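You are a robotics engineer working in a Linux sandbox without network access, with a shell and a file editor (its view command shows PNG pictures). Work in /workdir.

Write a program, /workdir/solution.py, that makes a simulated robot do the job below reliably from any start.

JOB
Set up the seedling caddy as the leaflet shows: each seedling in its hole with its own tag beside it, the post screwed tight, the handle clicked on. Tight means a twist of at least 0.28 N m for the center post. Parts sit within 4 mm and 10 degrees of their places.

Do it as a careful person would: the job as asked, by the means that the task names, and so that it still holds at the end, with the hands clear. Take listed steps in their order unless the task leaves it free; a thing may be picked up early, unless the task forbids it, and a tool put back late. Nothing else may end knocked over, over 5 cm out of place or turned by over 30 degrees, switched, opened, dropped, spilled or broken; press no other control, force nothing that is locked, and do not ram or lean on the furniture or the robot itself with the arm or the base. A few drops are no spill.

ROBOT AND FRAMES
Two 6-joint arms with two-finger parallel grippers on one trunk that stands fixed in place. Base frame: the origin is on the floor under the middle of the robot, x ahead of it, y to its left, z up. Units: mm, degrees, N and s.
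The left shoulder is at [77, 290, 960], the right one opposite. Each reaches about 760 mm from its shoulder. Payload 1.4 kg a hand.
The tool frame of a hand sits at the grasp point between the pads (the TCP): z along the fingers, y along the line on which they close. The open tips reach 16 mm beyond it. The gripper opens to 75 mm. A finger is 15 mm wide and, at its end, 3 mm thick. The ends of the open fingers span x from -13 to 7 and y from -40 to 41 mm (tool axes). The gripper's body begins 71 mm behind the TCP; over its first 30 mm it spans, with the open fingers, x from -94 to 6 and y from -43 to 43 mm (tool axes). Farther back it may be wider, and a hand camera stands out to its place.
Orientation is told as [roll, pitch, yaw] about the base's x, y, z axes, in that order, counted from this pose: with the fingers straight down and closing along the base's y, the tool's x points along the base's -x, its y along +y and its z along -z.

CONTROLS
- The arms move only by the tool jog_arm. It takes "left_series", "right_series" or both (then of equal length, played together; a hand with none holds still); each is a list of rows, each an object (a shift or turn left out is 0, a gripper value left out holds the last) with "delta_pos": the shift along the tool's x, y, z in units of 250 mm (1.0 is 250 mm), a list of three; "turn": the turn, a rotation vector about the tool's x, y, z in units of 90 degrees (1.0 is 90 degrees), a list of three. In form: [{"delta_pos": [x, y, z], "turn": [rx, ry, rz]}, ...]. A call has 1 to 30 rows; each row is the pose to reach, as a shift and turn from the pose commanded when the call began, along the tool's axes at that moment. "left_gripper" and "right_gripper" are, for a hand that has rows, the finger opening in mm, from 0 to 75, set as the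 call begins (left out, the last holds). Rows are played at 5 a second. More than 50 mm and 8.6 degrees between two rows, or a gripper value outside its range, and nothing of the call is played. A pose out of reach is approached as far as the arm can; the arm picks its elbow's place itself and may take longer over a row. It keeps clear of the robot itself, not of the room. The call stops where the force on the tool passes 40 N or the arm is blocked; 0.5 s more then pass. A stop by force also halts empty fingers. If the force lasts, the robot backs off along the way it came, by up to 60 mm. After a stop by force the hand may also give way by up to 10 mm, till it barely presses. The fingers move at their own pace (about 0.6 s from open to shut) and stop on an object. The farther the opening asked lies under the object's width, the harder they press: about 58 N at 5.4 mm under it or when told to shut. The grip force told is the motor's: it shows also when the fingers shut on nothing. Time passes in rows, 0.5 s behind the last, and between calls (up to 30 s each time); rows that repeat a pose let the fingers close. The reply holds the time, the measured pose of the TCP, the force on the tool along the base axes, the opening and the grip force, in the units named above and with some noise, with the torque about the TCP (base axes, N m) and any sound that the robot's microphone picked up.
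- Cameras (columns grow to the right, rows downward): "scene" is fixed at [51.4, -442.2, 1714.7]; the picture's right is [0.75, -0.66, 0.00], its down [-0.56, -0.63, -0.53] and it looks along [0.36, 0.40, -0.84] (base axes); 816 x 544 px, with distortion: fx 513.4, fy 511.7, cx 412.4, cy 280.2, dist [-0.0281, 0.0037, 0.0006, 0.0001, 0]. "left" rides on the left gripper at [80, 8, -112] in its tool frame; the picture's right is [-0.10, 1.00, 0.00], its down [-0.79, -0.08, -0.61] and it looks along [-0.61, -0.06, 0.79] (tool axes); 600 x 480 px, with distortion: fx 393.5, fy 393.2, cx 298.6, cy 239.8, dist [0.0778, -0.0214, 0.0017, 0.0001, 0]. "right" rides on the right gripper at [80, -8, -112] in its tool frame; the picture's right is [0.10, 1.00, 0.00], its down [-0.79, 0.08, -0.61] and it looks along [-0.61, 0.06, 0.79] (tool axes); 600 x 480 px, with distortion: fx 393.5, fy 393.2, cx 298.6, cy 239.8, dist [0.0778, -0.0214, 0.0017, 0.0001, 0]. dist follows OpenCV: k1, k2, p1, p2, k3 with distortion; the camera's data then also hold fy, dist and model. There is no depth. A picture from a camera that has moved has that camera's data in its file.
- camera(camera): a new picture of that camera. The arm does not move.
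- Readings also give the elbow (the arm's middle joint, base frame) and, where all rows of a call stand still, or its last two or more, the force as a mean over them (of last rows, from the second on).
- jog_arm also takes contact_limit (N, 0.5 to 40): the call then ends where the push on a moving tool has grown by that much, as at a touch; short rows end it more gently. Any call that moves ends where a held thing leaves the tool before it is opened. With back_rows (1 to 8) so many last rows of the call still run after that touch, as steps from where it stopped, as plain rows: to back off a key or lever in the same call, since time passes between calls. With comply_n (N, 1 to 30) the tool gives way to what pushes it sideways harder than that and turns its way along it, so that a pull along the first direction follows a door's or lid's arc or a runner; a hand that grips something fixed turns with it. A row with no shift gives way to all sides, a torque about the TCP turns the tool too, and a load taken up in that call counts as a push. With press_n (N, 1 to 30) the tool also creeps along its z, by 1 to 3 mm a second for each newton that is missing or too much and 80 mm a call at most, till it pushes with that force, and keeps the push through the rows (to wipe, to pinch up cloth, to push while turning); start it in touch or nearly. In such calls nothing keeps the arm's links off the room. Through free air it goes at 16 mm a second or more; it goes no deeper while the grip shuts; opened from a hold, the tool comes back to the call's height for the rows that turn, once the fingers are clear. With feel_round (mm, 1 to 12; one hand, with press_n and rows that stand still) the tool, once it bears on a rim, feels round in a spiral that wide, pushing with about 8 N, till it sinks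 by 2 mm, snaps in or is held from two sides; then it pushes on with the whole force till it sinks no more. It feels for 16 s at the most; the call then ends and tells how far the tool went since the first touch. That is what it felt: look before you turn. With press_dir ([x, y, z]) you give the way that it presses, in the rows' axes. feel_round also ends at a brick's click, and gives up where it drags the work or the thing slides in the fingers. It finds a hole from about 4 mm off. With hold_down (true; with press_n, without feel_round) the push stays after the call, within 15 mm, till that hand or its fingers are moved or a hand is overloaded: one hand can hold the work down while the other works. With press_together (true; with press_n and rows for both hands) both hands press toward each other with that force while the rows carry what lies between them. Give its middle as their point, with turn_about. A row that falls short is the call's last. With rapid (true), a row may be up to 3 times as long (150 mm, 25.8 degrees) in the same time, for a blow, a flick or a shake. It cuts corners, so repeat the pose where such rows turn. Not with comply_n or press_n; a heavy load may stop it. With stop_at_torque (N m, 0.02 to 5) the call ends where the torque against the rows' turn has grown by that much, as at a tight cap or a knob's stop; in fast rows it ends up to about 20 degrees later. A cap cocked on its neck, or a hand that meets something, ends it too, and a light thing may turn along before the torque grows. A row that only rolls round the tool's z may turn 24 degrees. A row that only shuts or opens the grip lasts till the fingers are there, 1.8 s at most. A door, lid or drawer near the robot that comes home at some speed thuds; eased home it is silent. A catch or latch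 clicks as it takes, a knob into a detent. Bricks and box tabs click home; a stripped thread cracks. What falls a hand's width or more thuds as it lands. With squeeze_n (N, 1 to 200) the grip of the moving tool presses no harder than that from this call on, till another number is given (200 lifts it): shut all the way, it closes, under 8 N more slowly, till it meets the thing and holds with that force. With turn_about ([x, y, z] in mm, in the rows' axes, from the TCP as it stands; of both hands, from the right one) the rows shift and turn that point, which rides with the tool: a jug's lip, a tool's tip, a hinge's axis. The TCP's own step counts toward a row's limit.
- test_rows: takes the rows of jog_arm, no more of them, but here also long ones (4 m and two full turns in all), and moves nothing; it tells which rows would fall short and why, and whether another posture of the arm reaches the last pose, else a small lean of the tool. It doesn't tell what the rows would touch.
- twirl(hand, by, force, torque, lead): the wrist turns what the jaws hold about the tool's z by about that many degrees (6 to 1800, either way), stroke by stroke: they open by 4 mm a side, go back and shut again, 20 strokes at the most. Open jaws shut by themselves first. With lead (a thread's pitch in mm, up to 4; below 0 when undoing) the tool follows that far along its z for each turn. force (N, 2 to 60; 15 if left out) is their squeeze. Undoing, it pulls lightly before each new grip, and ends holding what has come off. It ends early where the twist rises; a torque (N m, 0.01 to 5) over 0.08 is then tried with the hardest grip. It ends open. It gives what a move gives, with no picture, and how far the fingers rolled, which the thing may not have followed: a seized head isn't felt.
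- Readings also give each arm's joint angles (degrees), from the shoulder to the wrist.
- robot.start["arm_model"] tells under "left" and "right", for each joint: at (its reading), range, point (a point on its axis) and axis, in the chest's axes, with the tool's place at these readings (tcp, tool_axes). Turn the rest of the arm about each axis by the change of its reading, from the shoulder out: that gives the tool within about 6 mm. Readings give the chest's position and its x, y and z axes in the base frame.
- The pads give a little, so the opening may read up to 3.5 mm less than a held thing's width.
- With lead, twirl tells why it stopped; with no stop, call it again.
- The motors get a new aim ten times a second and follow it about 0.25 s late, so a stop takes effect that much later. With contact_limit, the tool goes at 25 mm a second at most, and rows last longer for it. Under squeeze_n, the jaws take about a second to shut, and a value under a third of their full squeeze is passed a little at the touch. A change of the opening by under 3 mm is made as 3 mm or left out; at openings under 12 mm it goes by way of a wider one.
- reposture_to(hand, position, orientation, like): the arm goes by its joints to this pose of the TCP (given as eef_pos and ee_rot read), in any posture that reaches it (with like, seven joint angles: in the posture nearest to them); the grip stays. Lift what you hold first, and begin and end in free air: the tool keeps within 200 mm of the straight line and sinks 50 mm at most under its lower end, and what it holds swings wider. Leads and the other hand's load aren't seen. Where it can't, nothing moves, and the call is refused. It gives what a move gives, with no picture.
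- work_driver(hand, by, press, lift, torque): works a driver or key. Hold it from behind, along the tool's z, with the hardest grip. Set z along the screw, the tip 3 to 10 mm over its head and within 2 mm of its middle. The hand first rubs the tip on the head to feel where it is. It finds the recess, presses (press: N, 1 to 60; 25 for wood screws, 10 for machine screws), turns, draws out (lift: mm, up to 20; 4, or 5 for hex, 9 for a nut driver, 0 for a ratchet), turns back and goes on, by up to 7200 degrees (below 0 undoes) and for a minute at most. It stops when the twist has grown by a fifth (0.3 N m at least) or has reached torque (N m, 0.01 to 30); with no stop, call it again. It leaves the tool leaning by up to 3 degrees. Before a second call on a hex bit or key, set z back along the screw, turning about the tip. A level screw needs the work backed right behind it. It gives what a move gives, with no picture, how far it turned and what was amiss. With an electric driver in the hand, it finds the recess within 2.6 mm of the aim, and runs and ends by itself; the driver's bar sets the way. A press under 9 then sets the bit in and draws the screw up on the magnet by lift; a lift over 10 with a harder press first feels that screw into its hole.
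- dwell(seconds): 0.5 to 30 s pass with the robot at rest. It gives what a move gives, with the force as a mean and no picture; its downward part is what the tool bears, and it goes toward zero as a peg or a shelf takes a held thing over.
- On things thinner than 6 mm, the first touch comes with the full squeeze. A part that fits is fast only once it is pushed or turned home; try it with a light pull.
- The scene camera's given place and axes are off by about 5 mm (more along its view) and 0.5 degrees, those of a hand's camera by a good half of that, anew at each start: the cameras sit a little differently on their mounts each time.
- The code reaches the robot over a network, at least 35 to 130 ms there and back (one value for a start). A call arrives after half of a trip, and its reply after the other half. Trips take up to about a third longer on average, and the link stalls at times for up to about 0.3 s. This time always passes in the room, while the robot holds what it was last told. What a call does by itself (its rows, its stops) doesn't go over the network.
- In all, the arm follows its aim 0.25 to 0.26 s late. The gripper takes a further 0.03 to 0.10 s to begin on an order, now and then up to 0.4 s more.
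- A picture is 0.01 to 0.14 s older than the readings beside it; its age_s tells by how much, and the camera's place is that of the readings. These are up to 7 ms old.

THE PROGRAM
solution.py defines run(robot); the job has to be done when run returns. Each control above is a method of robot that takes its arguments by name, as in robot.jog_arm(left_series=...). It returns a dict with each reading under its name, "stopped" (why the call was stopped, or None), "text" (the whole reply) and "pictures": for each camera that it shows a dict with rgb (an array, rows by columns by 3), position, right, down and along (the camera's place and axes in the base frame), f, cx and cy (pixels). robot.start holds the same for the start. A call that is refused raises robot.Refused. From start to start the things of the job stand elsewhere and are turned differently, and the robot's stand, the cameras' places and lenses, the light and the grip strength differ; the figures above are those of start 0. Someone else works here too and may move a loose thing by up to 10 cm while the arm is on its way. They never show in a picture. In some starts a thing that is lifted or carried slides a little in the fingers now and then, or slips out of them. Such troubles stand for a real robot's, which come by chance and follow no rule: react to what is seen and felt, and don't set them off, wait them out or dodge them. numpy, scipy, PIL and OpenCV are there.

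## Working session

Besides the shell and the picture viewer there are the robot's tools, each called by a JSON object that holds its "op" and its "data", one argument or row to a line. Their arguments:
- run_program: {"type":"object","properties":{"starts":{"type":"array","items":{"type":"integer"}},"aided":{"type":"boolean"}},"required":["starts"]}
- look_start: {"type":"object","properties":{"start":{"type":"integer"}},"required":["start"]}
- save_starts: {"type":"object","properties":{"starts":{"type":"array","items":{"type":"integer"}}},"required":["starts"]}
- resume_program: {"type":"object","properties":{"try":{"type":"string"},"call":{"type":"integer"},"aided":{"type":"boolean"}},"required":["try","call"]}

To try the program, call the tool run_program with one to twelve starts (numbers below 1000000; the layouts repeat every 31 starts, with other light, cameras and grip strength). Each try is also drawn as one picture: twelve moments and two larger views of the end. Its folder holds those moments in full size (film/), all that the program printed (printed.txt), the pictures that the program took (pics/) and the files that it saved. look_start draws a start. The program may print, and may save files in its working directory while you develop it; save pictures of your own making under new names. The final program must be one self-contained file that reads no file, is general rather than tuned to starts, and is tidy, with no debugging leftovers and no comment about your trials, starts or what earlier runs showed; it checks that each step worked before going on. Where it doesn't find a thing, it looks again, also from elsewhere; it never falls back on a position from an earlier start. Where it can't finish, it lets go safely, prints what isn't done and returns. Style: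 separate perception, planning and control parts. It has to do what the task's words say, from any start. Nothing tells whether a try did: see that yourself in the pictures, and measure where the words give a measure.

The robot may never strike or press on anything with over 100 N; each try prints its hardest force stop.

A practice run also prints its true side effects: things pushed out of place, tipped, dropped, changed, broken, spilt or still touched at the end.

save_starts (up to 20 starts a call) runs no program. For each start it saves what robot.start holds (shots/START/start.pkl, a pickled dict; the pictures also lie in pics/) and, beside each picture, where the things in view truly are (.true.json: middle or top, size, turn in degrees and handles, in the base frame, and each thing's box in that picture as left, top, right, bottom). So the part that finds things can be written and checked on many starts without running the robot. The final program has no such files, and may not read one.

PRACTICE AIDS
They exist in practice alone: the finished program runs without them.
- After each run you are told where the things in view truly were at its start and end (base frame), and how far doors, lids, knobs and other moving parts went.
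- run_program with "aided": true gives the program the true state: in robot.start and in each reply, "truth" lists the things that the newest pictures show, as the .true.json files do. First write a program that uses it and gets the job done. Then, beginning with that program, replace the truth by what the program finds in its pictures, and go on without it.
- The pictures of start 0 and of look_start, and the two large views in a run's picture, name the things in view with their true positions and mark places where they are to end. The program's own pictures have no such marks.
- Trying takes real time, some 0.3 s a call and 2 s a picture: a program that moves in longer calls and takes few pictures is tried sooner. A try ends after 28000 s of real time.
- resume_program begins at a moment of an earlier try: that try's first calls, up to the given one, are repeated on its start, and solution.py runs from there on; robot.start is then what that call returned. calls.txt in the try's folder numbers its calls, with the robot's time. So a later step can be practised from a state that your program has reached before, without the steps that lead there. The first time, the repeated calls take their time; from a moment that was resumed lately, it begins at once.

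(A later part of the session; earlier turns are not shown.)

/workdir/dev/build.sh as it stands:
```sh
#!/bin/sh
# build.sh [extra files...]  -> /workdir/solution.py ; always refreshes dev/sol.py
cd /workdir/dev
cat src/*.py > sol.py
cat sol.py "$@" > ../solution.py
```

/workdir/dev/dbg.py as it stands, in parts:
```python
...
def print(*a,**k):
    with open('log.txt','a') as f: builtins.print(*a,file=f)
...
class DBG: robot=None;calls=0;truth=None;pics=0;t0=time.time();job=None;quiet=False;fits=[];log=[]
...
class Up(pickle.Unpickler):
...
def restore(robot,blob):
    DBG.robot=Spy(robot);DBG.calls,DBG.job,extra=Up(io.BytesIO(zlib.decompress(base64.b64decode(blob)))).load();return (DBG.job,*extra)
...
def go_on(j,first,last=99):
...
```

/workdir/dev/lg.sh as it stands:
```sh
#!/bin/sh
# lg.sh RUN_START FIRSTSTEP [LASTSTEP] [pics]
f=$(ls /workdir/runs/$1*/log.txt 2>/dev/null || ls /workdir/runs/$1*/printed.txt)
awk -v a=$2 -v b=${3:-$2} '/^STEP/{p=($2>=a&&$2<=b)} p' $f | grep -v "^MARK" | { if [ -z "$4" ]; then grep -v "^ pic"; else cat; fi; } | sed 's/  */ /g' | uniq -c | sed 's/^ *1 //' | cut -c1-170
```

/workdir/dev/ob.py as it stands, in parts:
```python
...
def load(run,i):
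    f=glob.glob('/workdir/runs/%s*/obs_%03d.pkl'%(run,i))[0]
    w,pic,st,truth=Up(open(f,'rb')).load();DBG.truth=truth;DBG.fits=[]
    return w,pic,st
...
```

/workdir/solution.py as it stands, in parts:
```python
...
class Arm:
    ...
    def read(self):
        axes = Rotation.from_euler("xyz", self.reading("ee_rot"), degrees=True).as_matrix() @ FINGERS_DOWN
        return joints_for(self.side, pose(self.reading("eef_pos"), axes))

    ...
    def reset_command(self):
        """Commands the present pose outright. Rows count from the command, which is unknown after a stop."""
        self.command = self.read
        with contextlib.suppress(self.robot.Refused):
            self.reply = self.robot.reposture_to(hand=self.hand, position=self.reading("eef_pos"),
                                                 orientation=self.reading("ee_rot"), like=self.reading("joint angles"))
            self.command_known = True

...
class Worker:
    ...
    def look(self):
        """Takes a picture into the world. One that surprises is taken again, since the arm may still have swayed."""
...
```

```bash
cd /workdir/dev; ./lg.sh 053 19 19 pics | cut -c1-130 | grep -v "spotted\|peck\|seedling seen"
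```

```text
STEP 19 check the caddy t=1307 real 0
 pic 140 c611 L 0.7s 16 PlPoHaSeSeSeSeSeSeTaTaTaTa | pl:129/145 ta:41/62 ta:21/62 ta:43/68 DOUBT mustard tag,collard tag
 pic 141 c613 L 0.4s 16 PlPoHaSeSeSeSeSeTaTaTa | pl:147/170 
 pic 142 c615 L 0.4s 16 PlPoHaSeSeSeSeSeSeTaTa | pl:161/173 
 pic 143 c617 L 0.8s 16 PlPoHaSeSeSeSeSeTaTaTaTa | pl:152/180 po:17/25 po:16/25 ta:38/63 ta:37/65 
 pic 144 c619 L 0.5s 16 PlPoHaSeSeSeSeSeSeTaTaTaTaTaTa | pl:151/196 po:13/21 po:11/20 
 pic 145 c621 L 0.6s 16 PlPoHaSeSeSeSeSeSeTaTaTaTaTa | pl:112/170 pl:132/171 po:42/63 po:36/54 
 pic 146 c624 L 0.4s 16 PlPoHaSeSeSeSeSeSeTaTaTaTaTa | pl:133/141 
PLAN t=1334 collard tag L cost 0.5 tilt 30>20 az 30>2 [-85. 80. 30.] 
 before collard tag seen [-83.14 81.07 30.81] yaw 0.7 tilt 16.5 true [-91. 75. 58.] yaw -87.0 tilt 16 err [ 4.84 -1.27 -0.34]
 pic 147 c629 L 0.4s 16 PlPoHaSeSeSeSeSeSeTaTaTaTaTa | pl:126/145 ta:37/39 
 width 37.4 22.5 [-0.38 0.31 -0.32 -0.5 -0.13 -1.47]
 held collard tag seen [-82.29 81.11 66.97] yaw 2.1 tilt 16.3 true [-90. 74. 94.] yaw -87.0 tilt 16 err [ 4.54 -0.06 -0.15]
 pic 148 c631 L 0.4s 16 PlPoHaSeSeSeSeSeSeTaTaTaTaTa | pl:140/164 ta:40/42 
 pic 149 c635 R 0.7s 16 PlPoHaSeSeSeSeSeSeTaTaTaTaTaTa | pl:106/130 po:36/55 po:35/54 ta:25/38 ta:41/42 
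 pic 150 c639 R 0.6s 16 PlPoHaSeSeSeSeSeSeTaTaTaTaTaTa | pl:98/132 po:35/54 po:36/56 ta:39/39 
 pic 151 c642 R 0.6s 16 PlPoHaSeSeSeSeSeSeTaTaTaTaTaTa | pl:97/125 po:35/54 po:35/54 ta:26/27 
 down [0.32 0.25 0.2 ] [1.4, -1.7, 3.8]
 pic 152 c648 L 0.4s 16 PlPoHaSeSeSeSeSeSeTaTaTaTaTa | pl:126/155 
 pic 153 c649 R 0.6s 16 PlPoHaSeSeSeSeSeSeTaTaTaTaTaTa | pl:107/127 po:36/55 po:33/52 
 after collard tag seen [-84.49 78.02 29.74] yaw 2.4 tilt 0.4 true [-88. 80. 58.] yaw -88.0 tilt 0 err [ 3.66 -1.83 -0.26]
 pic 154 c654 L 0.5s 16 PlPoHaSeSeSeSeSeSeTaTaTaTaTaTa | pl:150/169 po:17/30 po:18/30 
 pic 155 c656 L 0.4s 16 PlPoHaSeSeSeSeSeSeTaTaTaTaTaTa | pl:122/136 
 pic 156 c659 L 0.5s 16 PlPoHaSeSeSeSeSeSeTaTaTaTaTaTa | pl:143/164 
PLAN t=1397 kohlrabi tag L cost 0.7 tilt 34>25 az 26>2 [-85. 0. 30.] 
 before kohlrabi tag seen [-81.61 0.91 30.74] yaw 1.0 tilt 16.4 true [-89. -5. 58.] yaw -87.0 tilt 16 err [ 4.66 -1.51 -0.4 ]
 pic 157 c665 L 0.4s 16 PlPoHaSeSeSeSeSeSeTaTaTaTaTaTa | pl:126/140 po:10/19 ta:32/35 
 width 37.4 21.8 [ 0.27 0.21 -0.08 -0.38 0.1 -0.64]
 held kohlrabi tag seen [-81.47 1.14 66.09] yaw 1.8 tilt 16.2 true [-89. -5. 93.] yaw -87.0 tilt 16 err [ 4.85 -1.18 -0.01]
 pic 158 c667 L 0.4s 16 PlPoHaSeSeSeSeSeSeTaTaTaTaTaTa | pl:154/165 po:15/29 ta:41/42 
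 pic 159 c670 R 0.6s 16 PlPoHaSeSeSeSeSeSeTaTaTaTaTaTa | pl:164/206 ta:38/39 ta:52/75 
 pic 160 c674 R 0.4s 16 PlPoHaSeSeSeSeSeSeTaTaTaTaTaTa | pl:162/203 ta:23/25 
 down [ 0.54 -0.44 -0.48] [1.8, -1.7, 4.1]
 pic 161 c680 L 0.4s 16 PlPoHaSeSeSeSeSeSeTaTaTaTaTaTa | pl:142/156 
 pic 162 c681 R 0.5s 16 PlPoHaSeSeSeSeSeSeTaTaTaTaTaTa | pl:167/207 
 after kohlrabi tag seen [-82.11 -1.79 29.8 ] yaw 1.8 tilt 0.6 true [-86. 0. 58.] yaw -88.0 tilt 0 err [ 3.71 -1.58 -0.21]
 pic 163 c685 L 0.6s 16 PlPoHaSeSeSeSeSeSeTaTaTa | pl:121/136 DOUBT mustard tag,mustard tag,collard tag
 pic 164 c687 L 0.5s 16 PlPoHaSeSeSeSeSeTaTaTa | pl:150/176 DOUBT mustard tag
 pic 165 c689 L 0.5s 16 PlPoHaSeSeSeSeSeSeTaTaTaTa | pl:172/184 DOUBT mustard tag
 pic 166 c691 L 0.4s 16 PlPoHaSeSeSeSeSeTaTaTaTa | pl:167/180 
 plate seen [ 2.43 0.63 29.95] yaw 1.6 tilt 0.1 true [-2. 2. 33.] yaw 92.0 tilt 0 err [ 4.42 -1.36 0.45]
 post seen [ 3.3 0.83 47.72] yaw -122.8 tilt 0.2 true [ -1. 2. 101.] yaw -173.0 tilt 0 err [ 4.22 -1.36 -0.28]
 handle seen [ 2.29 0.02 142.2 ] yaw -179.1 tilt 0.9 true [ -1. 2. 161.] yaw 92.0 tilt 0 err [ 3.56 -1.87 -0.33]
 kohlrabi tag seen [-82.42 -1.11 29.56] yaw 1.4 tilt 0.9 true [-86. 0. 58.] yaw -88.0 tilt 0 err [ 4.01 -1. -0.45]
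 kohlrabi tag seen [ 89.09 -76.46 29.94] yaw 2.2 tilt 6.2 true [ 88. -75. 58.] yaw -88.0 tilt 6 err [ 4.12 -1.45 -0.22]
 mustard tag seen [86.31 82.52 29.46] yaw 1.9 tilt 5.9 true [79. 85. 58.] yaw -88.0 tilt 6 err [ 4.44 -2.36 -0.69]
 mustard tag seen [-78.87 -81.82 28.8 ] yaw -177.8 tilt 4.9 true [-86. -80. 58.] yaw -88.0 tilt 6 err [ 4.71 -1.86 -1.31]
 collard tag seen [87.87 3.37 30.13] yaw 0.7 tilt 2.7 true [82. 5. 58.] yaw -89.0 tilt 3 err [ 4.6 -1.95 0.1 ]
 collard tag seen [-84.72 77.69 29.86] yaw 1.8 tilt 1.2 true [-88. 80. 58.] yaw -88.0 tilt 0 err [ 3.68 -1.91 -0.15]
END t=1464 real 183
```

```bash
cd /workdir/dev && tail -18 ../runs/048_start226/log.txt | grep "seedling" | cut -c1-150; sed -n 82,90p ../runs/048_start226/log.txt | cut -c1-170; python3 - <<'E' > /tmp/e8.py
import zlib,base64
d='/workdir/runs/048_start226/'
print('BLOB=%r'%base64.b64encode(zlib.compress(open(d+'mark_s5.pkl','rb').read())).decode())
print('WORLD=%r'%base64.b64encode(zlib.compress(open(d+'obs_035.pkl','rb').read())).decode())
print('''
def run(robot):
    j,=restore(robot,BLOB);w=Up(io.BytesIO(zlib.decompress(base64.b64decode(WORLD)))).load()[0]
    j.world=j.planner.world=w;j.planner.calibration=w.calibration;DBG.clock=robot.start['clock']
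    for a in j.arms.values():
        a.calibration=w.calibration;a.reply=DBG.robot.start;a.command=a.read;a.command_known=False
    j.arm=j.arms[-1];j.arm.reset_command();j.look()
    go_on(j,5,9)
''')
E
./build.sh dbg.py /tmp/e8.py; ls -la ../solution.py
```

```text
Trouble: there is no way to bring the kohlrabi seedling to its place
FAILED set a kohlrabi seedling
    kohlrabi seedling seen [   5.14 -170.26   -2.54] yaw 6.6 tilt 0.9 true [   5. -170.   44.] yaw -47.0 tilt 0 err [-0.36  0.25 -2.55]
    mustard seedling seen [44.23 79.14  4.19] yaw -15.4 tilt 0.8 true [45. 79. 49.] yaw -54.0 tilt 0 err [-0.34  0.57 -0.81]
    collard seedling seen [  84.87 -190.17    0.65] yaw 6.3 tilt 1.0 true [  85. -191.   44.] yaw -100.0 tilt 0 err [-0.07  1.61  0.64]
    collard seedling seen [44.13 -0.8   4.01] yaw 89.4 tilt 0.2 true [44. -1. 48.] yaw 87.0 tilt 0 err [0.19 0.36 0.01]
    mustard seedling seen [   0.92 -339.42    0.32] yaw -11.4 tilt 0.1 true [   1. -340.   45.] yaw -79.0 tilt 0 err [-0.13  0.54 -0.68]
    kohlrabi seedling seen [  52.22 -199.96   17.32] yaw 2.7 tilt 86.0 true [  11. -215.   24.] yaw 62.0 tilt 80 err [-0.02  0.03 -3.58]
 pic 33 c118 R 0.3s 16 PlSeSeSeSeSe | pl:28/38 
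PLAN t=249 kohlrabi seedling R cost 1.1 tilt 30>30 az 35>30 [ 43. -80.   4.] 
   before kohlrabi seedling seen [  86.59 -426.1     0.53] yaw 5.8 tilt 0.6 true [  85. -426.   44.] yaw -23.0 tilt 0 err [1.17 0.09 0.53]
 pic 34 c126 R 0.2s 16 SeSeSe | pl:14/18 se:120/135 
    width 46.0 3.1 [ 1.32  1.56  1.55 -1.43 -0.59  0.79]
   held kohlrabi seedling seen [  84.22 -424.02   29.09] yaw 5.9 tilt 1.7 true [  83. -427.   72.] yaw -23.0 tilt 2 err [1.66 1.75 1.07]
   ! 127 stopped in row 11 (right hand): the held thing left the tool; the commanded pose is now the measured one {'heard': 'thud'}
Trouble: the right arm stopped: stopped in row 11 (right hand): the held thing left the tool; the commanded pose is now the measured one
 pic 35 c133 R 1.1s 16 PlSeSeSeSeSeTaTaTaTaTaSe | pl:200/203 se:14/50 se:19/45 
-rw-r--r-- 1 agent agent 1159853 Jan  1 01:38 ../solution.py
```

{"op": "resume_program", "data": {
  "try": "048_start226",
  "call": 132,
  "aided": true
}}

```text
start 226: the program ran to its end; ended at 847 s after 275 calls; force stops 0; side effects: none; picture: runs/054_start226/film.png
truly, at the start (base frame, mm): cup plate middle [544.0, 365.0, 764.0], turned -90.0 degrees; collard seedling middle [599.0, -111.0, 794.0], turned -100.0 degrees; collard tag middle [409.0, -280.0, 778.0], turned -90.0 degrees; kohlrabi seedling middle [519.0, -91.0, 794.0], turned -47.0 degrees; kohlrabi tag middle [359.0, -280.0, 778.0], turned -90.0 degrees; mustard seedling middle [613.0, -199.0, 795.0], turned -36.0 degrees; mustard tag middle [359.0, -110.0, 778.0], turned -90.0 degrees; mustard seedling middle [515.0, -260.0, 795.0], turned -79.0 degrees; mustard tag middle [409.0, -195.0, 778.0], turned -90.0 degrees; collard seedling middle [529.0, -181.0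, 794.0], turned 7.0 degrees; collard tag middle [409.0, -110.0, 778.0], turned -90.0 degrees; kohlrabi seedling middle [599.0, -346.0, 794.0], turned -23.0 degrees; kohlrabi tag middle [359.0, -195.0, 778.0], turned -90.0 degrees; center post middle [306.0, 360.0, 752.0], turned 162.0 degrees; carry handle middle [355.0, 432.0, 761.0], turned -136.0 degrees; caddy board middle [494.0, 80.0, 754.0], turned -90.0 degrees
truly, at the end (base frame, mm): cup plate middle [514.0, 80.0, 783.0], turned -90.0 degrees; collard seedling middle [472.0, 158.0, 798.0], turned -47.0 degrees; collard tag middle [409.0, -280.0, 778.0], turned -90.0 degrees; kohlrabi seedling middle [472.0, 81.0, 798.0], turned -13.0 degrees; kohlrabi tag middle [359.0, -280.0, 778.0], turned -90.0 degrees; mustard seedling middle [559.0, 159.0, 799.0], turned -54.0 degrees; mustard seedling middle [470.0, 0.0, 799.0], turned -98.0 degrees; mustard tag middle [409.0, -195.0, 778.0], turned -90.0 degrees; collard seedling middle [558.0, 79.0, 798.0], turned 87.0 degrees; collard tag middle [409.0, -110.0, 778.0], turned -90.0 degrees; kohlrabi seedling middle [557.0, 1.0, 798.0], turned -35.0 degrees; kohlrabi tag middle [359.0, -195.0, 778.0], turned -90.0 degrees; center post middle [306.0, 360.0, 752.0], turned 162.0 degrees; carry handle middle [355.0, 432.0, 761.0], turned -136.0 degrees
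```

```bash
cd /workdir/dev; head -3 ../runs/054*/log.txt;  ./lg.sh 054 5 9 | grep -v "peck\|width\|down\|UNSEEN" | head -50
```

```text
 pic 35 c116 R 0.3s 16 PlSeSeSeSeTa | pl:189/207 se:8/37 
STEP 5 set a kohlrabi seedling t=285 real 5
Trouble: there is no way to bring the kohlrabi seedling to its place
STEP 5 set a kohlrabi seedling t=285 real 5
Trouble: there is no way to bring the kohlrabi seedling to its place
PLAN t=312 kohlrabi seedling R cost 3.0 tilt 30>30 az -23>30 [ 43. -80. 4.] 
 before kohlrabi seedling seen [ 8.04 -172.35 -1.02] yaw 6.6 tilt 0.4 
 held kohlrabi seedling seen [ 6.15 -170.46 29. ] yaw 6.3 tilt 0.2 
Trouble: there is no way to bring the kohlrabi seedling to its place
Trouble: the seedling is not to be seen
PLAN t=628 kohlrabi seedling R cost 3.9 tilt 31>50 az -14>15 [ 43. -80. 4.] 
 before kohlrabi seedling seen [ 21.97 -70.93 45.98] yaw -23.5 tilt 78.8 
 after kohlrabi seedling seen [ 42.21 -79.43 4.59] yaw -148.9 tilt 0.8 
STEP 6 set a collard seedling t=676 real 349
PLAN t=679 collard seedling R cost 1.5 tilt 40>40 az -8>45 [-43. 80. 4.] 
 before collard seedling seen [ 85.63 -190.09 0.15] yaw 6.4 tilt 0.3 
 held collard seedling seen [ 81.75 -191.32 30.57] yaw 6.2 tilt 2.9 
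 after collard seedling seen [-41.54 78.62 3.88] yaw 59.8 tilt 0.2 true [-42. 78. 48.] yaw -47.0 tilt 0 err [ 0.57 0.73 -0.12]
STEP 7 set a kohlrabi seedling t=718 real 387
PLAN t=726 kohlrabi seedling R cost 5.4 tilt 15>18 az 33>147 [-149.38 -143.69 17.39] STOPOVER
 before kohlrabi seedling seen [ -15.12 -151.64 16.85] yaw 137.0 tilt 81.6 true [ 24. -168. 23.] yaw -103.0 tilt 80 err [ 1.09 -0.33 0.28]
 held kohlrabi seedling seen [ -14.24 -151.63 45.48] yaw 134.8 tilt 79.0 true [ 23. -169. 57.] yaw -104.0 tilt 81 err [ 2.42 0.25 -3.13]
 after kohlrabi seedling seen [-150.51 -144.49 15.4 ] yaw -95.6 tilt 77.8 true [-150. -102. 23.] yaw 10.0 tilt 80 err [-0.51 0.51 1.71]
PLAN t=763 kohlrabi seedling R cost 1.7 tilt 25>60 az -53>15 [-43. 0. 4.] 
 before kohlrabi seedling seen [-149.67 -145.16 16.03] yaw -96.4 tilt 79.2 true [-150. -102. 23.] yaw 10.0 tilt 80 err [-0.46 0.05 1.26]
 held kohlrabi seedling seen [-150.78 -145.74 49.69] yaw -91.0 tilt 80.9 true [-151. -102. 55.] yaw 10.0 tilt 81 err [ 0.2 -0.3 1.65]
 after kohlrabi seedling seen [-43.53 1.08 2.06] yaw -150.3 tilt 2.9 true [-42. 1. 48.] yaw -13.0 tilt 0 err [ 0.67 0.22 -2. ]
STEP 8 set a mustard seedling t=806 real 455
PLAN t=812 mustard seedling R cost 0.3 tilt 15>15 az 64>45 [-43. -80. 4.] 
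 before mustard seedling seen [ 1.26 -339.74 0.31] yaw -11.5 tilt 0.1 true [ 1. -340. 45.] yaw -79.0 tilt 0 err [ 0.27 0.37 -0.69]
 held mustard seedling seen [ 0.71 -338.95 33.51] yaw -11.6 tilt 1.2 true [ 1. -340. 79.] yaw -79.0 tilt 1 err [ 0.6 1.24 -1.5 ]
 after mustard seedling seen [-43.04 -80.22 3.93] yaw -30.0 tilt 0.2 true [-44. -80. 49.] yaw -98.0 tilt 0 err [ 1.1 -0.18 -1.07]
 plate seen [ 0.39 -1.27 29.99] yaw -0.5 tilt 0.1 true [ 0. 0. 33.] yaw -90.0 tilt 0 err [ 0.39 -1.27 0.49]
 mustard seedling seen [45.85 78.87 3.79] yaw -15.4 tilt 0.9 true [45. 79. 49.] yaw -54.0 tilt 0 err [ 1.41 0.22 -1.21]
 collard seedling seen [-42.32 77.72 4.15] yaw 59.7 tilt 0.6 true [-42. 78. 48.] yaw -47.0 tilt 0 err [ 0.08 -0.11 0.15]
 collard seedling seen [44.66 -2.35 4.34] yaw 89.4 tilt 0.2 true [44. -1. 48.] yaw 87.0 tilt 0 err [ 0.81 -1.29 0.34]
 mustard seedling seen [-43.04 -80.22 3.93] yaw -30.0 tilt 0.2 true [-44. -80. 49.] yaw -98.0 tilt 0 err [ 1.1 -0.18 -1.07]
 kohlrabi seedling seen [-41.52 2.61 2.85] yaw -150.4 tilt 1.8 true [-42. 1. 48.] yaw -13.0 tilt 0 err [ 1.84 1.39 -1.18]
 kohlrabi seedling seen [ 43.58 -79.31 3.84] yaw -149.0 tilt 0.2 true [ 43. -79. 48.] yaw -35.0 tilt 0 err [ 0.71 -0.28 -0.16]
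END t=847 real 487
```

```bash
cd /workdir/dev; ./lg.sh 054 5 5 pics | cut -c1-160 | head -70
```

```text
STEP 5 set a kohlrabi seedling t=285 real 5
Trouble: there is no way to bring the kohlrabi seedling to its place
 pic 36 c123 R 0.3s 16 PlSeSeSeSeSeSeTaTaTa | pl:175/199 se:8/39 
 pic 37 c126 R 0.2s 16 PlSeSeSeSeSe | pl:61/83 
PLAN t=312 kohlrabi seedling R cost 3.0 tilt 30>30 az -23>30 [ 43. -80. 4.] 
 before kohlrabi seedling seen [ 8.04 -172.35 -1.02] yaw 6.6 tilt 0.4 
 pic 38 c131 R 0.4s 16 PlSeSeSeSe | pl:61/72 se:43/50 se:0/62 se:10/62 DOUBT kohlrabi seedling
 pic 39 c133 R 0.5s 16 PlSeSeSeSe | pl:60/71 se:42/50 se:4/29 se:5/14 DOUBT kohlrabi seedling
 width 44.8 4.6 [ 3.43 0.6 0.57 -0.23 0.63 0.63]
 held kohlrabi seedling seen [ 6.15 -170.46 29. ] yaw 6.3 tilt 0.2 
 pic 40 c136 R 0.4s 16 PlSeSeSe | pl:79/106 se:126/140 DOUBT kohlrabi seedling
 pic 41 c138 R 0.8s 16 PlSeSeSeSe | pl:36/48 se:67/136 se:92/106 DOUBT kohlrabi seedling
 pic 42 c140 R 0.9s 16 PlSeSeSeSe | pl:26/39 se:47/104 se:105/113 se:7/21 se:9/21 se:47/75 se:47/73 DOUBT kohlrabi seedling
Trouble: there is no way to bring the kohlrabi seedling to its place
 pic 43 c148 R 0.7s 16 PlSeSeSeSeSe | pl:71/86 se:11/55 se:14/50 DOUBT kohlrabi seedling
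 pic 44 c151 R 0.9s 16 PlSeSeSeSeTaTaSe | pl:151/178 se:4/68 se:15/65 DOUBT kohlrabi seedling
 pic 45 c153 R 0.9s 16 PlSeSeSeSe | pl:278/298 se:7/74 se:12/68 DOUBT kohlrabi seedling
 pic 46 c155 R 0.9s 16 PlSeSeSeSeTaTaTaTaSe | pl:191/199 se:5/55 se:17/58 DOUBT kohlrabi seedling
 pic 47 c158 R 0.8s 16 PlSeSeSeSeSe | pl:70/83 se:7/72 se:9/69 se:20/31 se:18/36 DOUBT kohlrabi seedling
 pic 48 c160 R 0.3s 16 Se | DOUBT kohlrabi seedling
 pic 49 c162 R 0.1s 16 | DOUBT kohlrabi seedling
 pic 50 c164 R 0.5s 16 PlSeSeSeSeTaTaTaSe | pl:36/36 se:21/70 se:11/69 DOUBT kohlrabi seedling
 pic 51 c166 R 0.9s 16 PlSeSeSeSe | pl:252/262 se:8/61 se:15/72 DOUBT kohlrabi seedling
 pic 52 c168 R 0.6s 16 PlSeSeSeSe | pl:73/101 se:14/64 se:22/70 DOUBT kohlrabi seedling
 pic 53 c170 R 0.1s 16 SeSe | DOUBT kohlrabi seedling
 pic 54 c172 R 0.7s 16 PlSeSeSeSeTaTa | pl:77/104 se:7/67 se:21/51 DOUBT kohlrabi seedling
 pic 55 c174 R 0.6s 16 PlSeSeSeSeTaTaTaSe | pl:62/62 se:9/68 se:12/70 DOUBT kohlrabi seedling
 pic 56 c176 R 0.1s 16 Se | DOUBT kohlrabi seedling
 pic 57 c178 R 0.1s 16 | DOUBT kohlrabi seedling
 pic 58 c180 R 0.3s 16 SeSe | se:4/19 DOUBT kohlrabi seedling
 pic 59 c182 R 0.1s 16 | DOUBT kohlrabi seedling
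 pic 60 c184 R 0.2s 16 SeTa | DOUBT kohlrabi seedling
 pic 61 c186 R 0.3s 16 SeTaTaTaTa | se:20/42 se:15/39 DOUBT kohlrabi seedling
 pic 62 c188 R 0.9s 16 PlSeSeSeTaTaTaTaTaTa | pl:78/105 se:38/57 DOUBT kohlrabi seedling
 pic 63 c190 R 0.8s 16 PlSeSeSeSeTaTaTaSe | pl:50/54 se:14/67 se:14/67 DOUBT kohlrabi seedling
 pic 64 c192 R 0.4s 16 SeSe | DOUBT kohlrabi seedling
 pic 65 c194 R 0.7s 16 PlSeSeSe | pl:98/111 se:4/28 se:18/56 DOUBT kohlrabi seedling
 pic 66 c196 R 1.0s 16 PlSeSeSeSeTaTaSe | pl:194/228 se:7/69 se:8/65 ta:20/30 DOUBT kohlrabi seedling
 pic 67 c198 R 1.0s 16 PlSeSeSeTaTaTaTaTaTaSe | pl:246/266 se:16/66 se:27/69 DOUBT kohlrabi seedling
 pic 68 c200 R 0.9s 16 PlSeSeTaTa | pl:250/301 se:12/27 se:14/36 DOUBT kohlrabi seedling
 pic 69 c202 R 1.0s 16 PlSeSeSeTaSe | pl:341/375 se:9/69 se:25/66 DOUBT kohlrabi seedling
 pic 70 c204 R 0.6s 16 PlSeSeSe | pl:133/152 DOUBT kohlrabi seedling
 pic 71 c206 R 0.7s 16 PlSeSe | pl:81/83 DOUBT kohlrabi seedling
 pic 72 c208 R 0.6s 16 PlSeSe | pl:185/194 DOUBT kohlrabi seedling
 pic 73 c210 R 0.7s 16 PlHaSeSePo | pl:216/269 DOUBT kohlrabi seedling
 pic 74 c212 R 0.2s 16 HaPo | DOUBT kohlrabi seedling
 pic 75 c218 L 0.6s 16 PlSeSe | pl:132/144 DOUBT kohlrabi seedling
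 pic 76 c220 L 0.3s 16 PlSeSe | pl:48/51 DOUBT kohlrabi seedling
 pic 77 c222 L 0.1s 16 | DOUBT kohlrabi seedling
 pic 78 c224 L 0.1s 16 | DOUBT kohlrabi seedling
 pic 79 c226 L 0.5s 16 PlHaSeSePo | pl:66/73 DOUBT kohlrabi seedling
 pic 80 c229 R 0.1s 16 | DOUBT kohlrabi seedling
 pic 81 c231 R 0.1s 16 Se | DOUBT kohlrabi seedling
 pic 82 c234 R 0.1s 16 | DOUBT kohlrabi seedling
 pic 83 c236 R 0.1s 16 Se | DOUBT kohlrabi seedling
 pic 84 c239 R 0.3s 16 SeSeTaTa | DOUBT kohlrabi seedling
 pic 85 c241 R 0.6s 16 PlSeSeSeSe | pl:73/80 se:21/49 se:23/51 DOUBT kohlrabi seedling
 pic 86 c243 R 0.7s 16 PlSeSeSeSe | pl:131/163 se:9/73 se:15/69 DOUBT kohlrabi seedling
 pic 87 c245 R 0.9s 16 PlSeSeSeSeTaTaTaSe | pl:145/150 se:3/55 se:6/55 DOUBT kohlrabi seedling
 pic 88 c247 R 0.7s 16 PlSeSeTa | pl:89/90 ta:31/47 ta:29/47 DOUBT kohlrabi seedling
 pic 89 c249 R 0.6s 16 PlSeSe | pl:145/145 DOUBT kohlrabi seedling
 pic 90 c251 R 0.9s 16 PlHaSeSeSeSe | pl:320/352 se:5/38 se:13/63 DOUBT kohlrabi seedling
 pic 91 c253 R 0.9s 16 PlSeSe | pl:205/228 DOUBT kohlrabi seedling
 pic 92 c255 R 0.6s 16 PlSeSe | pl:80/83 DOUBT kohlrabi seedling
 pic 93 c257 R 0.7s 16 PlHaSeSe | pl:171/178 DOUBT kohlrabi seedling
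 pic 94 c259 R 0.9s 16 PlHaSeSePo | pl:147/151 DOUBT kohlrabi seedling
 pic 95 c261 R 0.6s 16 HaPo | DOUBT kohlrabi seedling
 pic 96 c265 L 0.3s 16 PlHaSeSePo | pl:35/35 DOUBT kohlrabi seedling
 pic 97 c267 L 0.2s 16 PlSeSe | DOUBT kohlrabi seedling
 pic 98 c269 L 0.1s 16 | DOUBT kohlrabi seedling
```

```bash
cd /workdir/dev && ls && cp -r src src_v10 && wc -l src/* && ls /workdir | head -50
```

```text
ba.pkl
ba.py
ba2.pkl
ba2.py
ba3.py
ba4.py
base.py
body.py
body2.py
build.sh
cal.pkl
cams.pkl
crop.py
dbg.py
e1.py
e2.py
e3.py
e4.py
e5.py
e6.py
e7.py
ed.py
ex1.py
ex2.py
ex3.py
ex4.py
ex5.py
ex6.py
fitlib.py
geo1.py
geo2.py
geo3.py
geo4.py
geo5.py
geo6.py
geo7.py
geo8.py
kin0.py
layouts.pkl
leaf.py
lg.sh
mock.py
mont.py
mres.sh
ob.py
ov.py
p1.py
p10.py
p11.py
p2.py
p3.py
p4.py
p5.py
p6.py
p7.py
p8.py
p9.py
plateT.pkl
pm.py
res.sh
scan.pkl
semi.py
sol.py
src
src_v1
src_v2
src_v3
src_v4
src_v5
src_v6
src_v7
src_v8
src_v9
stroke.py
t.py
t1.py
t10.py
t11.py
t12.py
t13.py
t14.py
t15.py
t16.py
t17.py
t18.py
t19.py
t2.py
t20.py
t21.py
t22.py
t23.py
t24.py
t25.py
t26.py
t27.py
t28.py
t29.py
t3.py
t30.py
t31.py
t32.py
t33.py
t34.py
t35.py
t36.py
t37.py
t38.py
t39.py
t4.py
t40.py
t41.py
t42.py
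t43.py
t44.py
t45.py
t46.py
t47.py
t48.py
t5.py
t50.py
t51.py
t52.py
t53.py
t54.py
t55.py
t56.py
t6.py
t60.py
t61.py
t62.py
t63.py
t64.py
t65.py
t66.py
t67.py
t7.py
t70.py
t71.py
t72.py
t73.py
t8.py
t9.py
tagT.pkl
trayT.pkl
vis.py
   100 src/10_basics.py
   327 src/20_shapes.py
    79 src/30_kinematics.py
   369 src/40_perception.py
   115 src/45_calibration.py
   378 src/47_world.py
   416 src/50_planning.py
   571 src/60_control.py
   223 src/70_job.py
  2578 total
__pycache__
dev
pics
runs
shots
solution.py
start0
tab.py
tab2.py
v
```

```bash
cd /workdir/dev && cat src/47_world*
```

```text
# ---------------------------------------------------------------------------------------------------
# Perception: keeping track of the things
# ---------------------------------------------------------------------------------------------------

STOCK = {TRAY: 1, PLATE: 1, POST: 1, HANDLE: 1, CUP: 6, TAG: 6}
PUSHED = spread_of((5, 5, 2), (3, 3, 5))
SHOVED = spread_of((5, 5, 0.2), (0.05, 0.05, 3))
GRIPPED = spread_of((1.3, 0.5, 1.3), (1.5, 2.5, 1.5))
SLIDE, PIVOT = 7.0, 15.0
PINCH, PAD_GIVE = 8 * Z, 2.0


@dataclass(eq=False)
class Thing:
    """A part of the caddy.

    Last_seen and last_clear are the numbers of the last pictures that showed it at all, and clearly.
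    Snags counts how often no way was found to carry it.
    While it is held, in_tool is its pose in the hand. Taken is that pose as the fingers shut on it, gripped as the
    last slide left it, and sighted as the hand's own camera last showed it.
    """
    shape: Shape
    frame: np.ndarray
    spread: np.ndarray
    votes: np.ndarray = field(default_factory=lambda: np.zeros(3))
    last_seen: int = 0
    last_clear: int = 0
    doubted: bool = False
    settled: bool = False
    snags: int = 0
    in_tool: np.ndarray = None
    taken: np.ndarray = None
    gripped: np.ndarray = None
    sighted: np.ndarray = None

    @property
    def kind(self):
        return KINDS[self.votes.argmax()] if self.votes.max() > 2 * np.sort(self.votes)[1] + 0.15 else None

    @property
    def name(self):
        return f"{self.kind} {self.shape.name}" if self.kind else self.shape.name

    @property
    def middle(self):
        return carry(self.frame, self.shape.centre)

    @property
    def tilt(self):
        return angle_between(self.frame[:3, 2], Z)

    @property
    def rest(self):
        return min(self.shape.rests, key=lambda rest: abs(rest.tilt - self.tilt))

    @property
    def held(self):
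        return self.in_tool is not None

    @property
    def is_landmark(self):
        return self.shape in Calibration.LANDMARKS and not self.held


class World:
    """What the pictures have shown so far."""

    def __init__(self):
        self.calibration = Calibration()
        self.things = []
        self.covered = False
        self.bystander, self.bystander_solids = None, []
        self.pictures = 0
        self.finger_fits = {1: 0, -1: 0}
        self.landmark_fits = {1: 0, -1: 0}

    def all(self, shape):
        return [thing for thing in self.things if thing.shape is shape]

    def one(self, shape):
        return next(iter(self.all(shape)), None)

    def lacks(self, shape):
        return sum(thing.held or not thing.doubted for thing in self.all(shape)) < STOCK[shape]

    def just_saw(self, thing):
        """Whether the last picture showed the thing, or the caddy on which it has its place."""
        return self.pictures in (thing.last_seen, thing.settled and self.base.last_seen)

    @property
    def base(self):
        """The thing by which the caddy is seen: the tray, or the plate once that covers it."""
        return self.one(PLATE if self.covered else TRAY)

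    @property
    def bench(self):
        """The bench's frame: level, where the tray stood at first."""
        frame = self.calibration.landmark(BENCH)
        return pose((*frame[:2, 3], BOARD_TOP), rot(Z, wrapped(heading(frame[:3, 0]), 180)))

    @property
    def caddy(self):
        """The frame of the berths, which is the tray's."""
        frame = self.base.frame @ pose(-PLATE_SEAT * self.covered * Z)
        return frame @ pose(axes=rot(Z, 180 * (frame[0, 0] < 0)))

    def over_caddy(self, points):
        return np.all(np.abs(carry(inverse(self.caddy), points)[..., :2]) < (98, 122), -1)

    def anchor(self, thing):
        """The landmark with which a thing moves."""
        if self.covered and self.over_caddy(thing.middle):
            return PLATE
        return thing.shape if thing.is_landmark else BENCH

    def riders(self):
        return [thing for thing in self.things if self.anchor(thing) is self.base.shape and not thing.held]

    def solids(self, without=()):
        placed = [(solid, thing.frame) for thing in self.things if thing not in without for solid in thing.shape.solids]
        if self.base:
            bench = self.bench
            placed += [(solid, bench) for solid in BENCH.solids]
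        return placed + [(solid, np.eye(4)) for solid in TRUNK.solids] + self.bystander_solids

    def stand_by(self, stance):
        """Notes an arm that stands still over the bench while the other one moves and looks; None if there is none."""
        self.bystander, self.bystander_solids = stance, []
        if stance:
            self.bystander_solids = arm_solids(stance.side, stance.read, self.calibration.tool(stance), stance.opening)

    def supports(self, shape):
        """Places all over the bench at which a thing could lie."""
        spacing = max(4.0, shape.radius / 14)
        x, y = grid(np.arange(-280, 230, spacing), np.arange(-620, 560, spacing))
        heights = np.where((np.abs(x + 20) < 175) & (np.abs(y) < 430), 0, TABLE_TOP - BOARD_TOP)
        places = carry(self.bench, np.column_stack([x, y, heights]))
        places[self.over_caddy(places), 2] = BOARD_TOP + (PLATE_SEAT if self.covered else TRAY_FLOOR)
        if shape is CUP:
            holes = carry(self.caddy, [(*at, 0) for at in LEAFLET])
            places[length((places[:, None] - holes)[..., :2]).min(1) < 12, 2] = BOARD_TOP + TRAY_FLOOR
        return places

    def put(self, thing, frame, spread):
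        """Notes that a thing should now rest at this pose. It is doubted till a picture bears that out."""
        thing.frame, thing.spread, thing.in_tool, thing.doubted, thing.settled = frame, spread, None, True, False
        if thing.is_landmark:
            self.calibration.place_landmark(thing.shape, frame, spread)
            if BENCH not in self.calibration.origins:
                self.calibration.copy_landmark(TRAY, BENCH)

    def cover(self):
        """Notes that the plate lies level on the tray."""
        plate, self.covered = self.one(PLATE), True
        height = self.one(TRAY).frame[2, 3] + PLATE_SEAT
        plate.frame = pose((*plate.frame[:2, 3], height), rot(Z, heading(plate.frame[:3, 0])))
        self.calibration.place_landmark(PLATE, plate.frame, spread_of((1, 1, 0.2), (0.05, 0.05, 0.3)))

    def touch_caddy(self, shift):
        """Allows for the caddy having slid by about so much."""
        self.calibration.loosen(self.base.shape, spread_of((shift, shift, 0.05), (0.02, 0.02, shift / 2)))

    def move_caddy(self, change):
        for thing in self.riders():
            thing.frame = change @ thing.frame
        self.calibration.place_landmark(self.base.shape, self.base.frame, SHOVED)


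class Observer:
    """Takes one picture into the world: follows what is known, doubts what has gone, searches for what is missing."""

    def __init__(self, world, view, stance):
        self.world, self.calibration, self.view, self.stance = world, world.calibration, view, stance
        self.holder = world.bystander or stance
        self.surprised = False

    def observe(self):
        world, side = self.world, self.stance.side
        world.pictures += 1
        self.calibration.arrive(self.stance)
        self.view.frame = self.calibration.camera(self.stance)
        self.carry_along()
        if world.finger_fits[side] < 3 and self.stance.opening > 70:
            self.fit_fingers()
        self.view.hide_fingers(self.calibration.tool(self.stance), self.stance.opening)
        if world.base:
            self.follow_caddy()
        else:
            x, y = grid(np.arange(300, 700, 14), np.arange(-250, 400, 14))
            self.search(TRAY, np.column_stack([x, y, np.full(len(x), BOARD_TOP)]))
        loose = [shape for shape in STOCK if shape is not TRAY and not (shape is PLATE and world.covered)]
        for shape in loose:
            for thing in world.all(shape):
                self.follow(thing)
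        for shape in loose:
            if world.lacks(shape) and world.landmark_fits[side] >= 2:
                self.search(shape, world.supports(shape))

    def carry_along(self):
        for thing in self.world.things:
            if thing.held:
                thing.frame = self.calibration.tool(self.holder) @ thing.in_tool
        self.world.stand_by(self.world.bystander)

    def fit_fingers(self):
        landmark = functools.partial(self.calibration.tool, self.stance)
        fit = fit_edges(self.view, lambda tool: finger_edges(self.view, tool, self.stance.opening),
                        *self.calibration.expect(self.view, self.stance, landmark), None, 30)
        if fit.quality > 0.6:
            self.calibration.absorb(self.view, self.stance, landmark, fit)
            self.world.finger_fits[self.stance.side] += 1

    def matcher(self, thing=None):
        """A matcher that is blind to the leaflet and to the other things, but for the caddy's base."""
        world = self.world
        others = [other for other in world.things
                  if other is not thing and not other.doubted and not (other.is_landmark and world.covered)]
        covers = [carry(other.frame, solid.corners) for other in others for solid in other.shape.solids]
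        if world.base:
            covers.append(carry(world.bench, LEAFLET_FACE))
        return Matcher(self.view, covers)

    def vagueness(self, thing):
        """The spread that the calibration leaves in where a resting thing shows."""
        anchor, landmark = self.world.anchor(thing), self.calibration.landmark
        if anchor not in self.calibration.origins:
            return self.calibration.expect(self.view, self.stance, lambda states: thing.frame)[1]
        on_anchor = inverse(landmark(anchor)) @ thing.frame
        return self.calibration.expect(self.view, self.stance, lambda states: landmark(anchor, states) @ on_anchor)[1]

    def measure(self, thing, disturbed=False):
        """Fits a thing's edges where it should be, or farther around if it may have been disturbed."""
        if thing.held:
            return self.measure_held(thing, disturbed)
        spread = self.vagueness(thing) + (not thing.is_landmark) * thing.spread
        if not disturbed or thing is self.world.base:
            return self.best_fit(thing, thing.frame, spread + disturbed * SHOVED)
        spread += PUSHED
        by_colour = self.matcher(thing).climb(thing.rest.patches, thing.frame, spread)[0]
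        fits = [self.best_fit(thing, thing.frame, spread, [None, by_colour])]
        if thing.shape is PLATE:
            # Most of the plate's edges also match when it is taken to be one row of holes off.
            fits += [self.best_fit(thing, fits[0].frame @ pose(rows * HOLE_PITCH * Y), spread) for rows in (-1, 1)]
        return max(fits, key=lambda fit: fit.merit)

    def measure_held(self, thing, disturbed):
        """A held thing can slide up or down and pivot between the pads, and a cup is squeezed oval."""
        holder, shape, from_aside = self.holder, thing.shape, self.holder is not self.stance
        tool, gripped = self.calibration.tool(holder), thing.sighted if from_aside else thing.gripped
        spread, starts, squash = GRIPPED.copy(), [None], np.eye(4)
        if disturbed:
            ways = np.array([[*tool[2, :3] * (SLIDE, 0, SLIDE), 0, 0, 0], [0, 0, 0, 0, PIVOT, 0],
                             [0, 0, 0, *shape.roll * gripped[:3, 1]]])
            spread += ways.T @ ways
            steps = np.column_stack(grid([-1, 0], np.linspace(-2, 2, 7), [-2, 0, 2] if shape.roll else [0]))
            starts = [tool @ thing.taken, *tool @ nudged(pose(PINCH), steps @ ways) @ pose(-PINCH) @ gripped]
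        if shape.yields:
            across, along = gripped[1, :3], np.cross(gripped[1, :3], Z)
            dent = 1 - (holder.opening + PAD_GIVE) / shape.width
            squash[:3, :3] += dent * (np.outer(along, along) / 4 - np.outer(across, across))
        lever = np.eye(6)
        lever[:3, 3:] = np.radians(np.cross(np.eye(3), gripped[:3, 3] - PINCH)).T
        lever = np.kron(np.eye(2), tool[:3, :3]) @ lever
        spread = lever @ spread @ lever.T
        if from_aside:
            spread += self.calibration.expect(self.view, self.stance,
                                              lambda states: self.calibration.tool(holder, states) @ gripped)[1]
        return self.best_fit(thing, tool @ gripped, spread, starts, squash)

    def best_fit(self, thing, expected, spread, starts=(None,), squash=np.eye(4)):
        placed = self.world.solids([thing])
        return max((fit_shape(self.view, thing.shape, placed, expected, spread, start, squash) for start in starts),
                   key=lambda fit: fit.merit)

    def follow(self, thing):
        """Returns whether the picture speaks against the thing being where it should be."""
        fit = self.measure(thing)
        loose_plate = thing.shape is PLATE and not self.world.covered
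        if fit.quality < (0.8 if thing.held or loose_plate else 0.7) and fit.seen >= (90 if thing.is_landmark else 20):
            wider = self.measure(thing, disturbed=True)
            in_own_hand = thing.held and self.holder is self.stance
            better = wider.merit > 1.25 * fit.merit if loose_plate else wider.agreed > 1.15 * fit.agreed + 3
            if wider.holds and better and (wider.quality > fit.quality + thing.shape.proof or not in_own_hand):
                fit = wider
                if thing.held:
                    thing.gripped = thing.sighted = inverse(self.calibration.tool(self.holder)) @ fit.frame
                elif loose_plate:
                    self.world.put(thing, fit.frame, PUSHED)
                elif thing.is_landmark:
                    self.calibration.loosen(thing.shape, SHOVED)
        if fit.holds:
            self.accept(thing, fit)
        gone = fit.seen >= (70 if thing.is_landmark else 25) and fit.quality < 0.45
        if gone and not thing.settled and not thing.doubted:
            thing.doubted = self.surprised = True
        return gone

    def follow_caddy(self):
        """Follows the caddy's base, and searches round its old place if it has gone."""
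        world, base, plate = self.world, self.world.base, self.world.one(PLATE)
        hidden = plate not in (None, base) and not plate.held and length((plate.frame - base.frame)[:2, 3]) < 10
        if hidden or not self.follow(base):
            return
        base.doubted = True
        floor = carry(base.frame, base.shape.corners)[:, 2].min()
        x, y = grid(np.arange(-130, 131, 10), np.arange(-130, 131, 10))
        places = np.column_stack([x, y, 0 * x]) + (*base.frame[:2, 3], floor)
        for frame, _ in Matcher(self.view).search(base.shape, base.rest, places, 2):
            yaw = wrapped(heading(frame[:3, 0]) - heading(base.frame[:3, 0]), 180)
            change = nudged(base.frame, (*(frame - base.frame)[:2, 3], 0, 0, 0, yaw)) @ inverse(base.frame)
            placed = [(solid, change @ thing.frame) for thing in world.riders() if thing is not base
                      for solid in thing.shape.solids]
            fit = fit_shape(self.view, base.shape, placed, change @ base.frame, SHOVED + self.vagueness(base))
            if fit.quality > 0.7 and fit.agreed > 80:
                world.move_caddy(change)
                self.accept(base, fit)
                return

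    def accept(self, thing, fit):
        thing.last_seen, thing.doubted = self.world.pictures, False
        if fit.agreed >= 24 and fit.quality > 0.85:
            thing.last_clear = self.world.pictures
        if thing.is_landmark:
            self.recalibrate(thing.shape, fit)
        elif thing.held:
            thing.frame, thing.in_tool = fit.frame, inverse(self.calibration.tool(self.holder)) @ fit.frame
            if self.holder is self.stance:
                thing.sighted = thing.in_tool
        else:
            loose = fit.spread + self.vagueness(thing) + spread_of(1.5, 1.5)
            thing.frame = fit.frame
            thing.spread = np.linalg.inv(np.linalg.inv(loose) + np.linalg.inv(thing.rest.spread))
        if thing.shape.kind_colours:
            thing.votes = thing.votes + kind_votes(self.view, thing.shape, thing.frame, self.world.solids([thing]))

    def recalibrate(self, shape, fit):
        """Takes a landmark's fit into the calibration. Each thing keeps its pose against its anchor."""
        world, landmark = self.world, self.calibration.landmark
        anchors = [world.anchor(thing) for thing in world.things]
        on_anchors = [inverse(landmark(anchor)) @ thing.frame for thing, anchor in zip(world.things, anchors)]
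        self.calibration.absorb(self.view, self.stance, functools.partial(landmark, shape), fit)
        world.landmark_fits[self.stance.side] += fit.agreed > 80
        for thing, anchor, on_anchor in zip(world.things, anchors, on_anchors):
            thing.frame = landmark(anchor) @ on_anchor
        self.carry_along()

    def search(self, shape, places):
        world = self.world
        for rest in shape.rests:
            for frame, score in self.matcher().search(shape, rest, places, STOCK[shape] + 3):
                if score > 0.3 and world.lacks(shape) and self.matcher().score(rest.patches, frame[None])[0] > 0.3:
                    middle = carry(frame, shape.centre)
                    support = places[length((places - middle)[:, :2]).argmin(), 2]
                    laid = shape.resting(rest.tilt, heading(-frame[:3, 2] if rest.tilt else frame[:3, 0]))
                    self.consider(Thing(shape, shifted(laid, (*middle[:2], support)), rest.spread), frame)

    def consider(self, thing, start):
        """Lets a find join the world if its edges bear it out. It takes the place of a doubted thing."""
        world, shape = self.world, thing.shape
        doubted = [other for other in world.all(shape) if other.doubted and not other.held]
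        spread = thing.spread + self.vagueness(thing)
        fit = fit_shape(self.view, shape, world.solids(doubted), thing.frame, spread, start)
        votes = kind_votes(self.view, shape, fit.frame, []) if shape.kind_colours else np.ones(1)
        gaps = {other: length(other.middle - carry(fit.frame, shape.centre)) for other in world.all(shape)}
        twice = any(gap < 25 for other, gap in gaps.items() if other not in doubted)
        if fit.quality < 0.78 or fit.agreed <= max(20, 0.7 * shape.radius) or votes.max() < 0.15 or twice:
            return
        same = [other for other in doubted if gaps[other] < 25]
        akin = [other for other in doubted if other.kind in (None, KINDS[votes.argmax()])]
        if same or len(gaps) == STOCK[shape]:
            if not same + akin:
                return
            world.things.remove(min(same or akin, key=gaps.get))
        world.things.append(thing)
        world.put(thing, thing.frame, thing.spread)
        self.accept(thing, fit)
```

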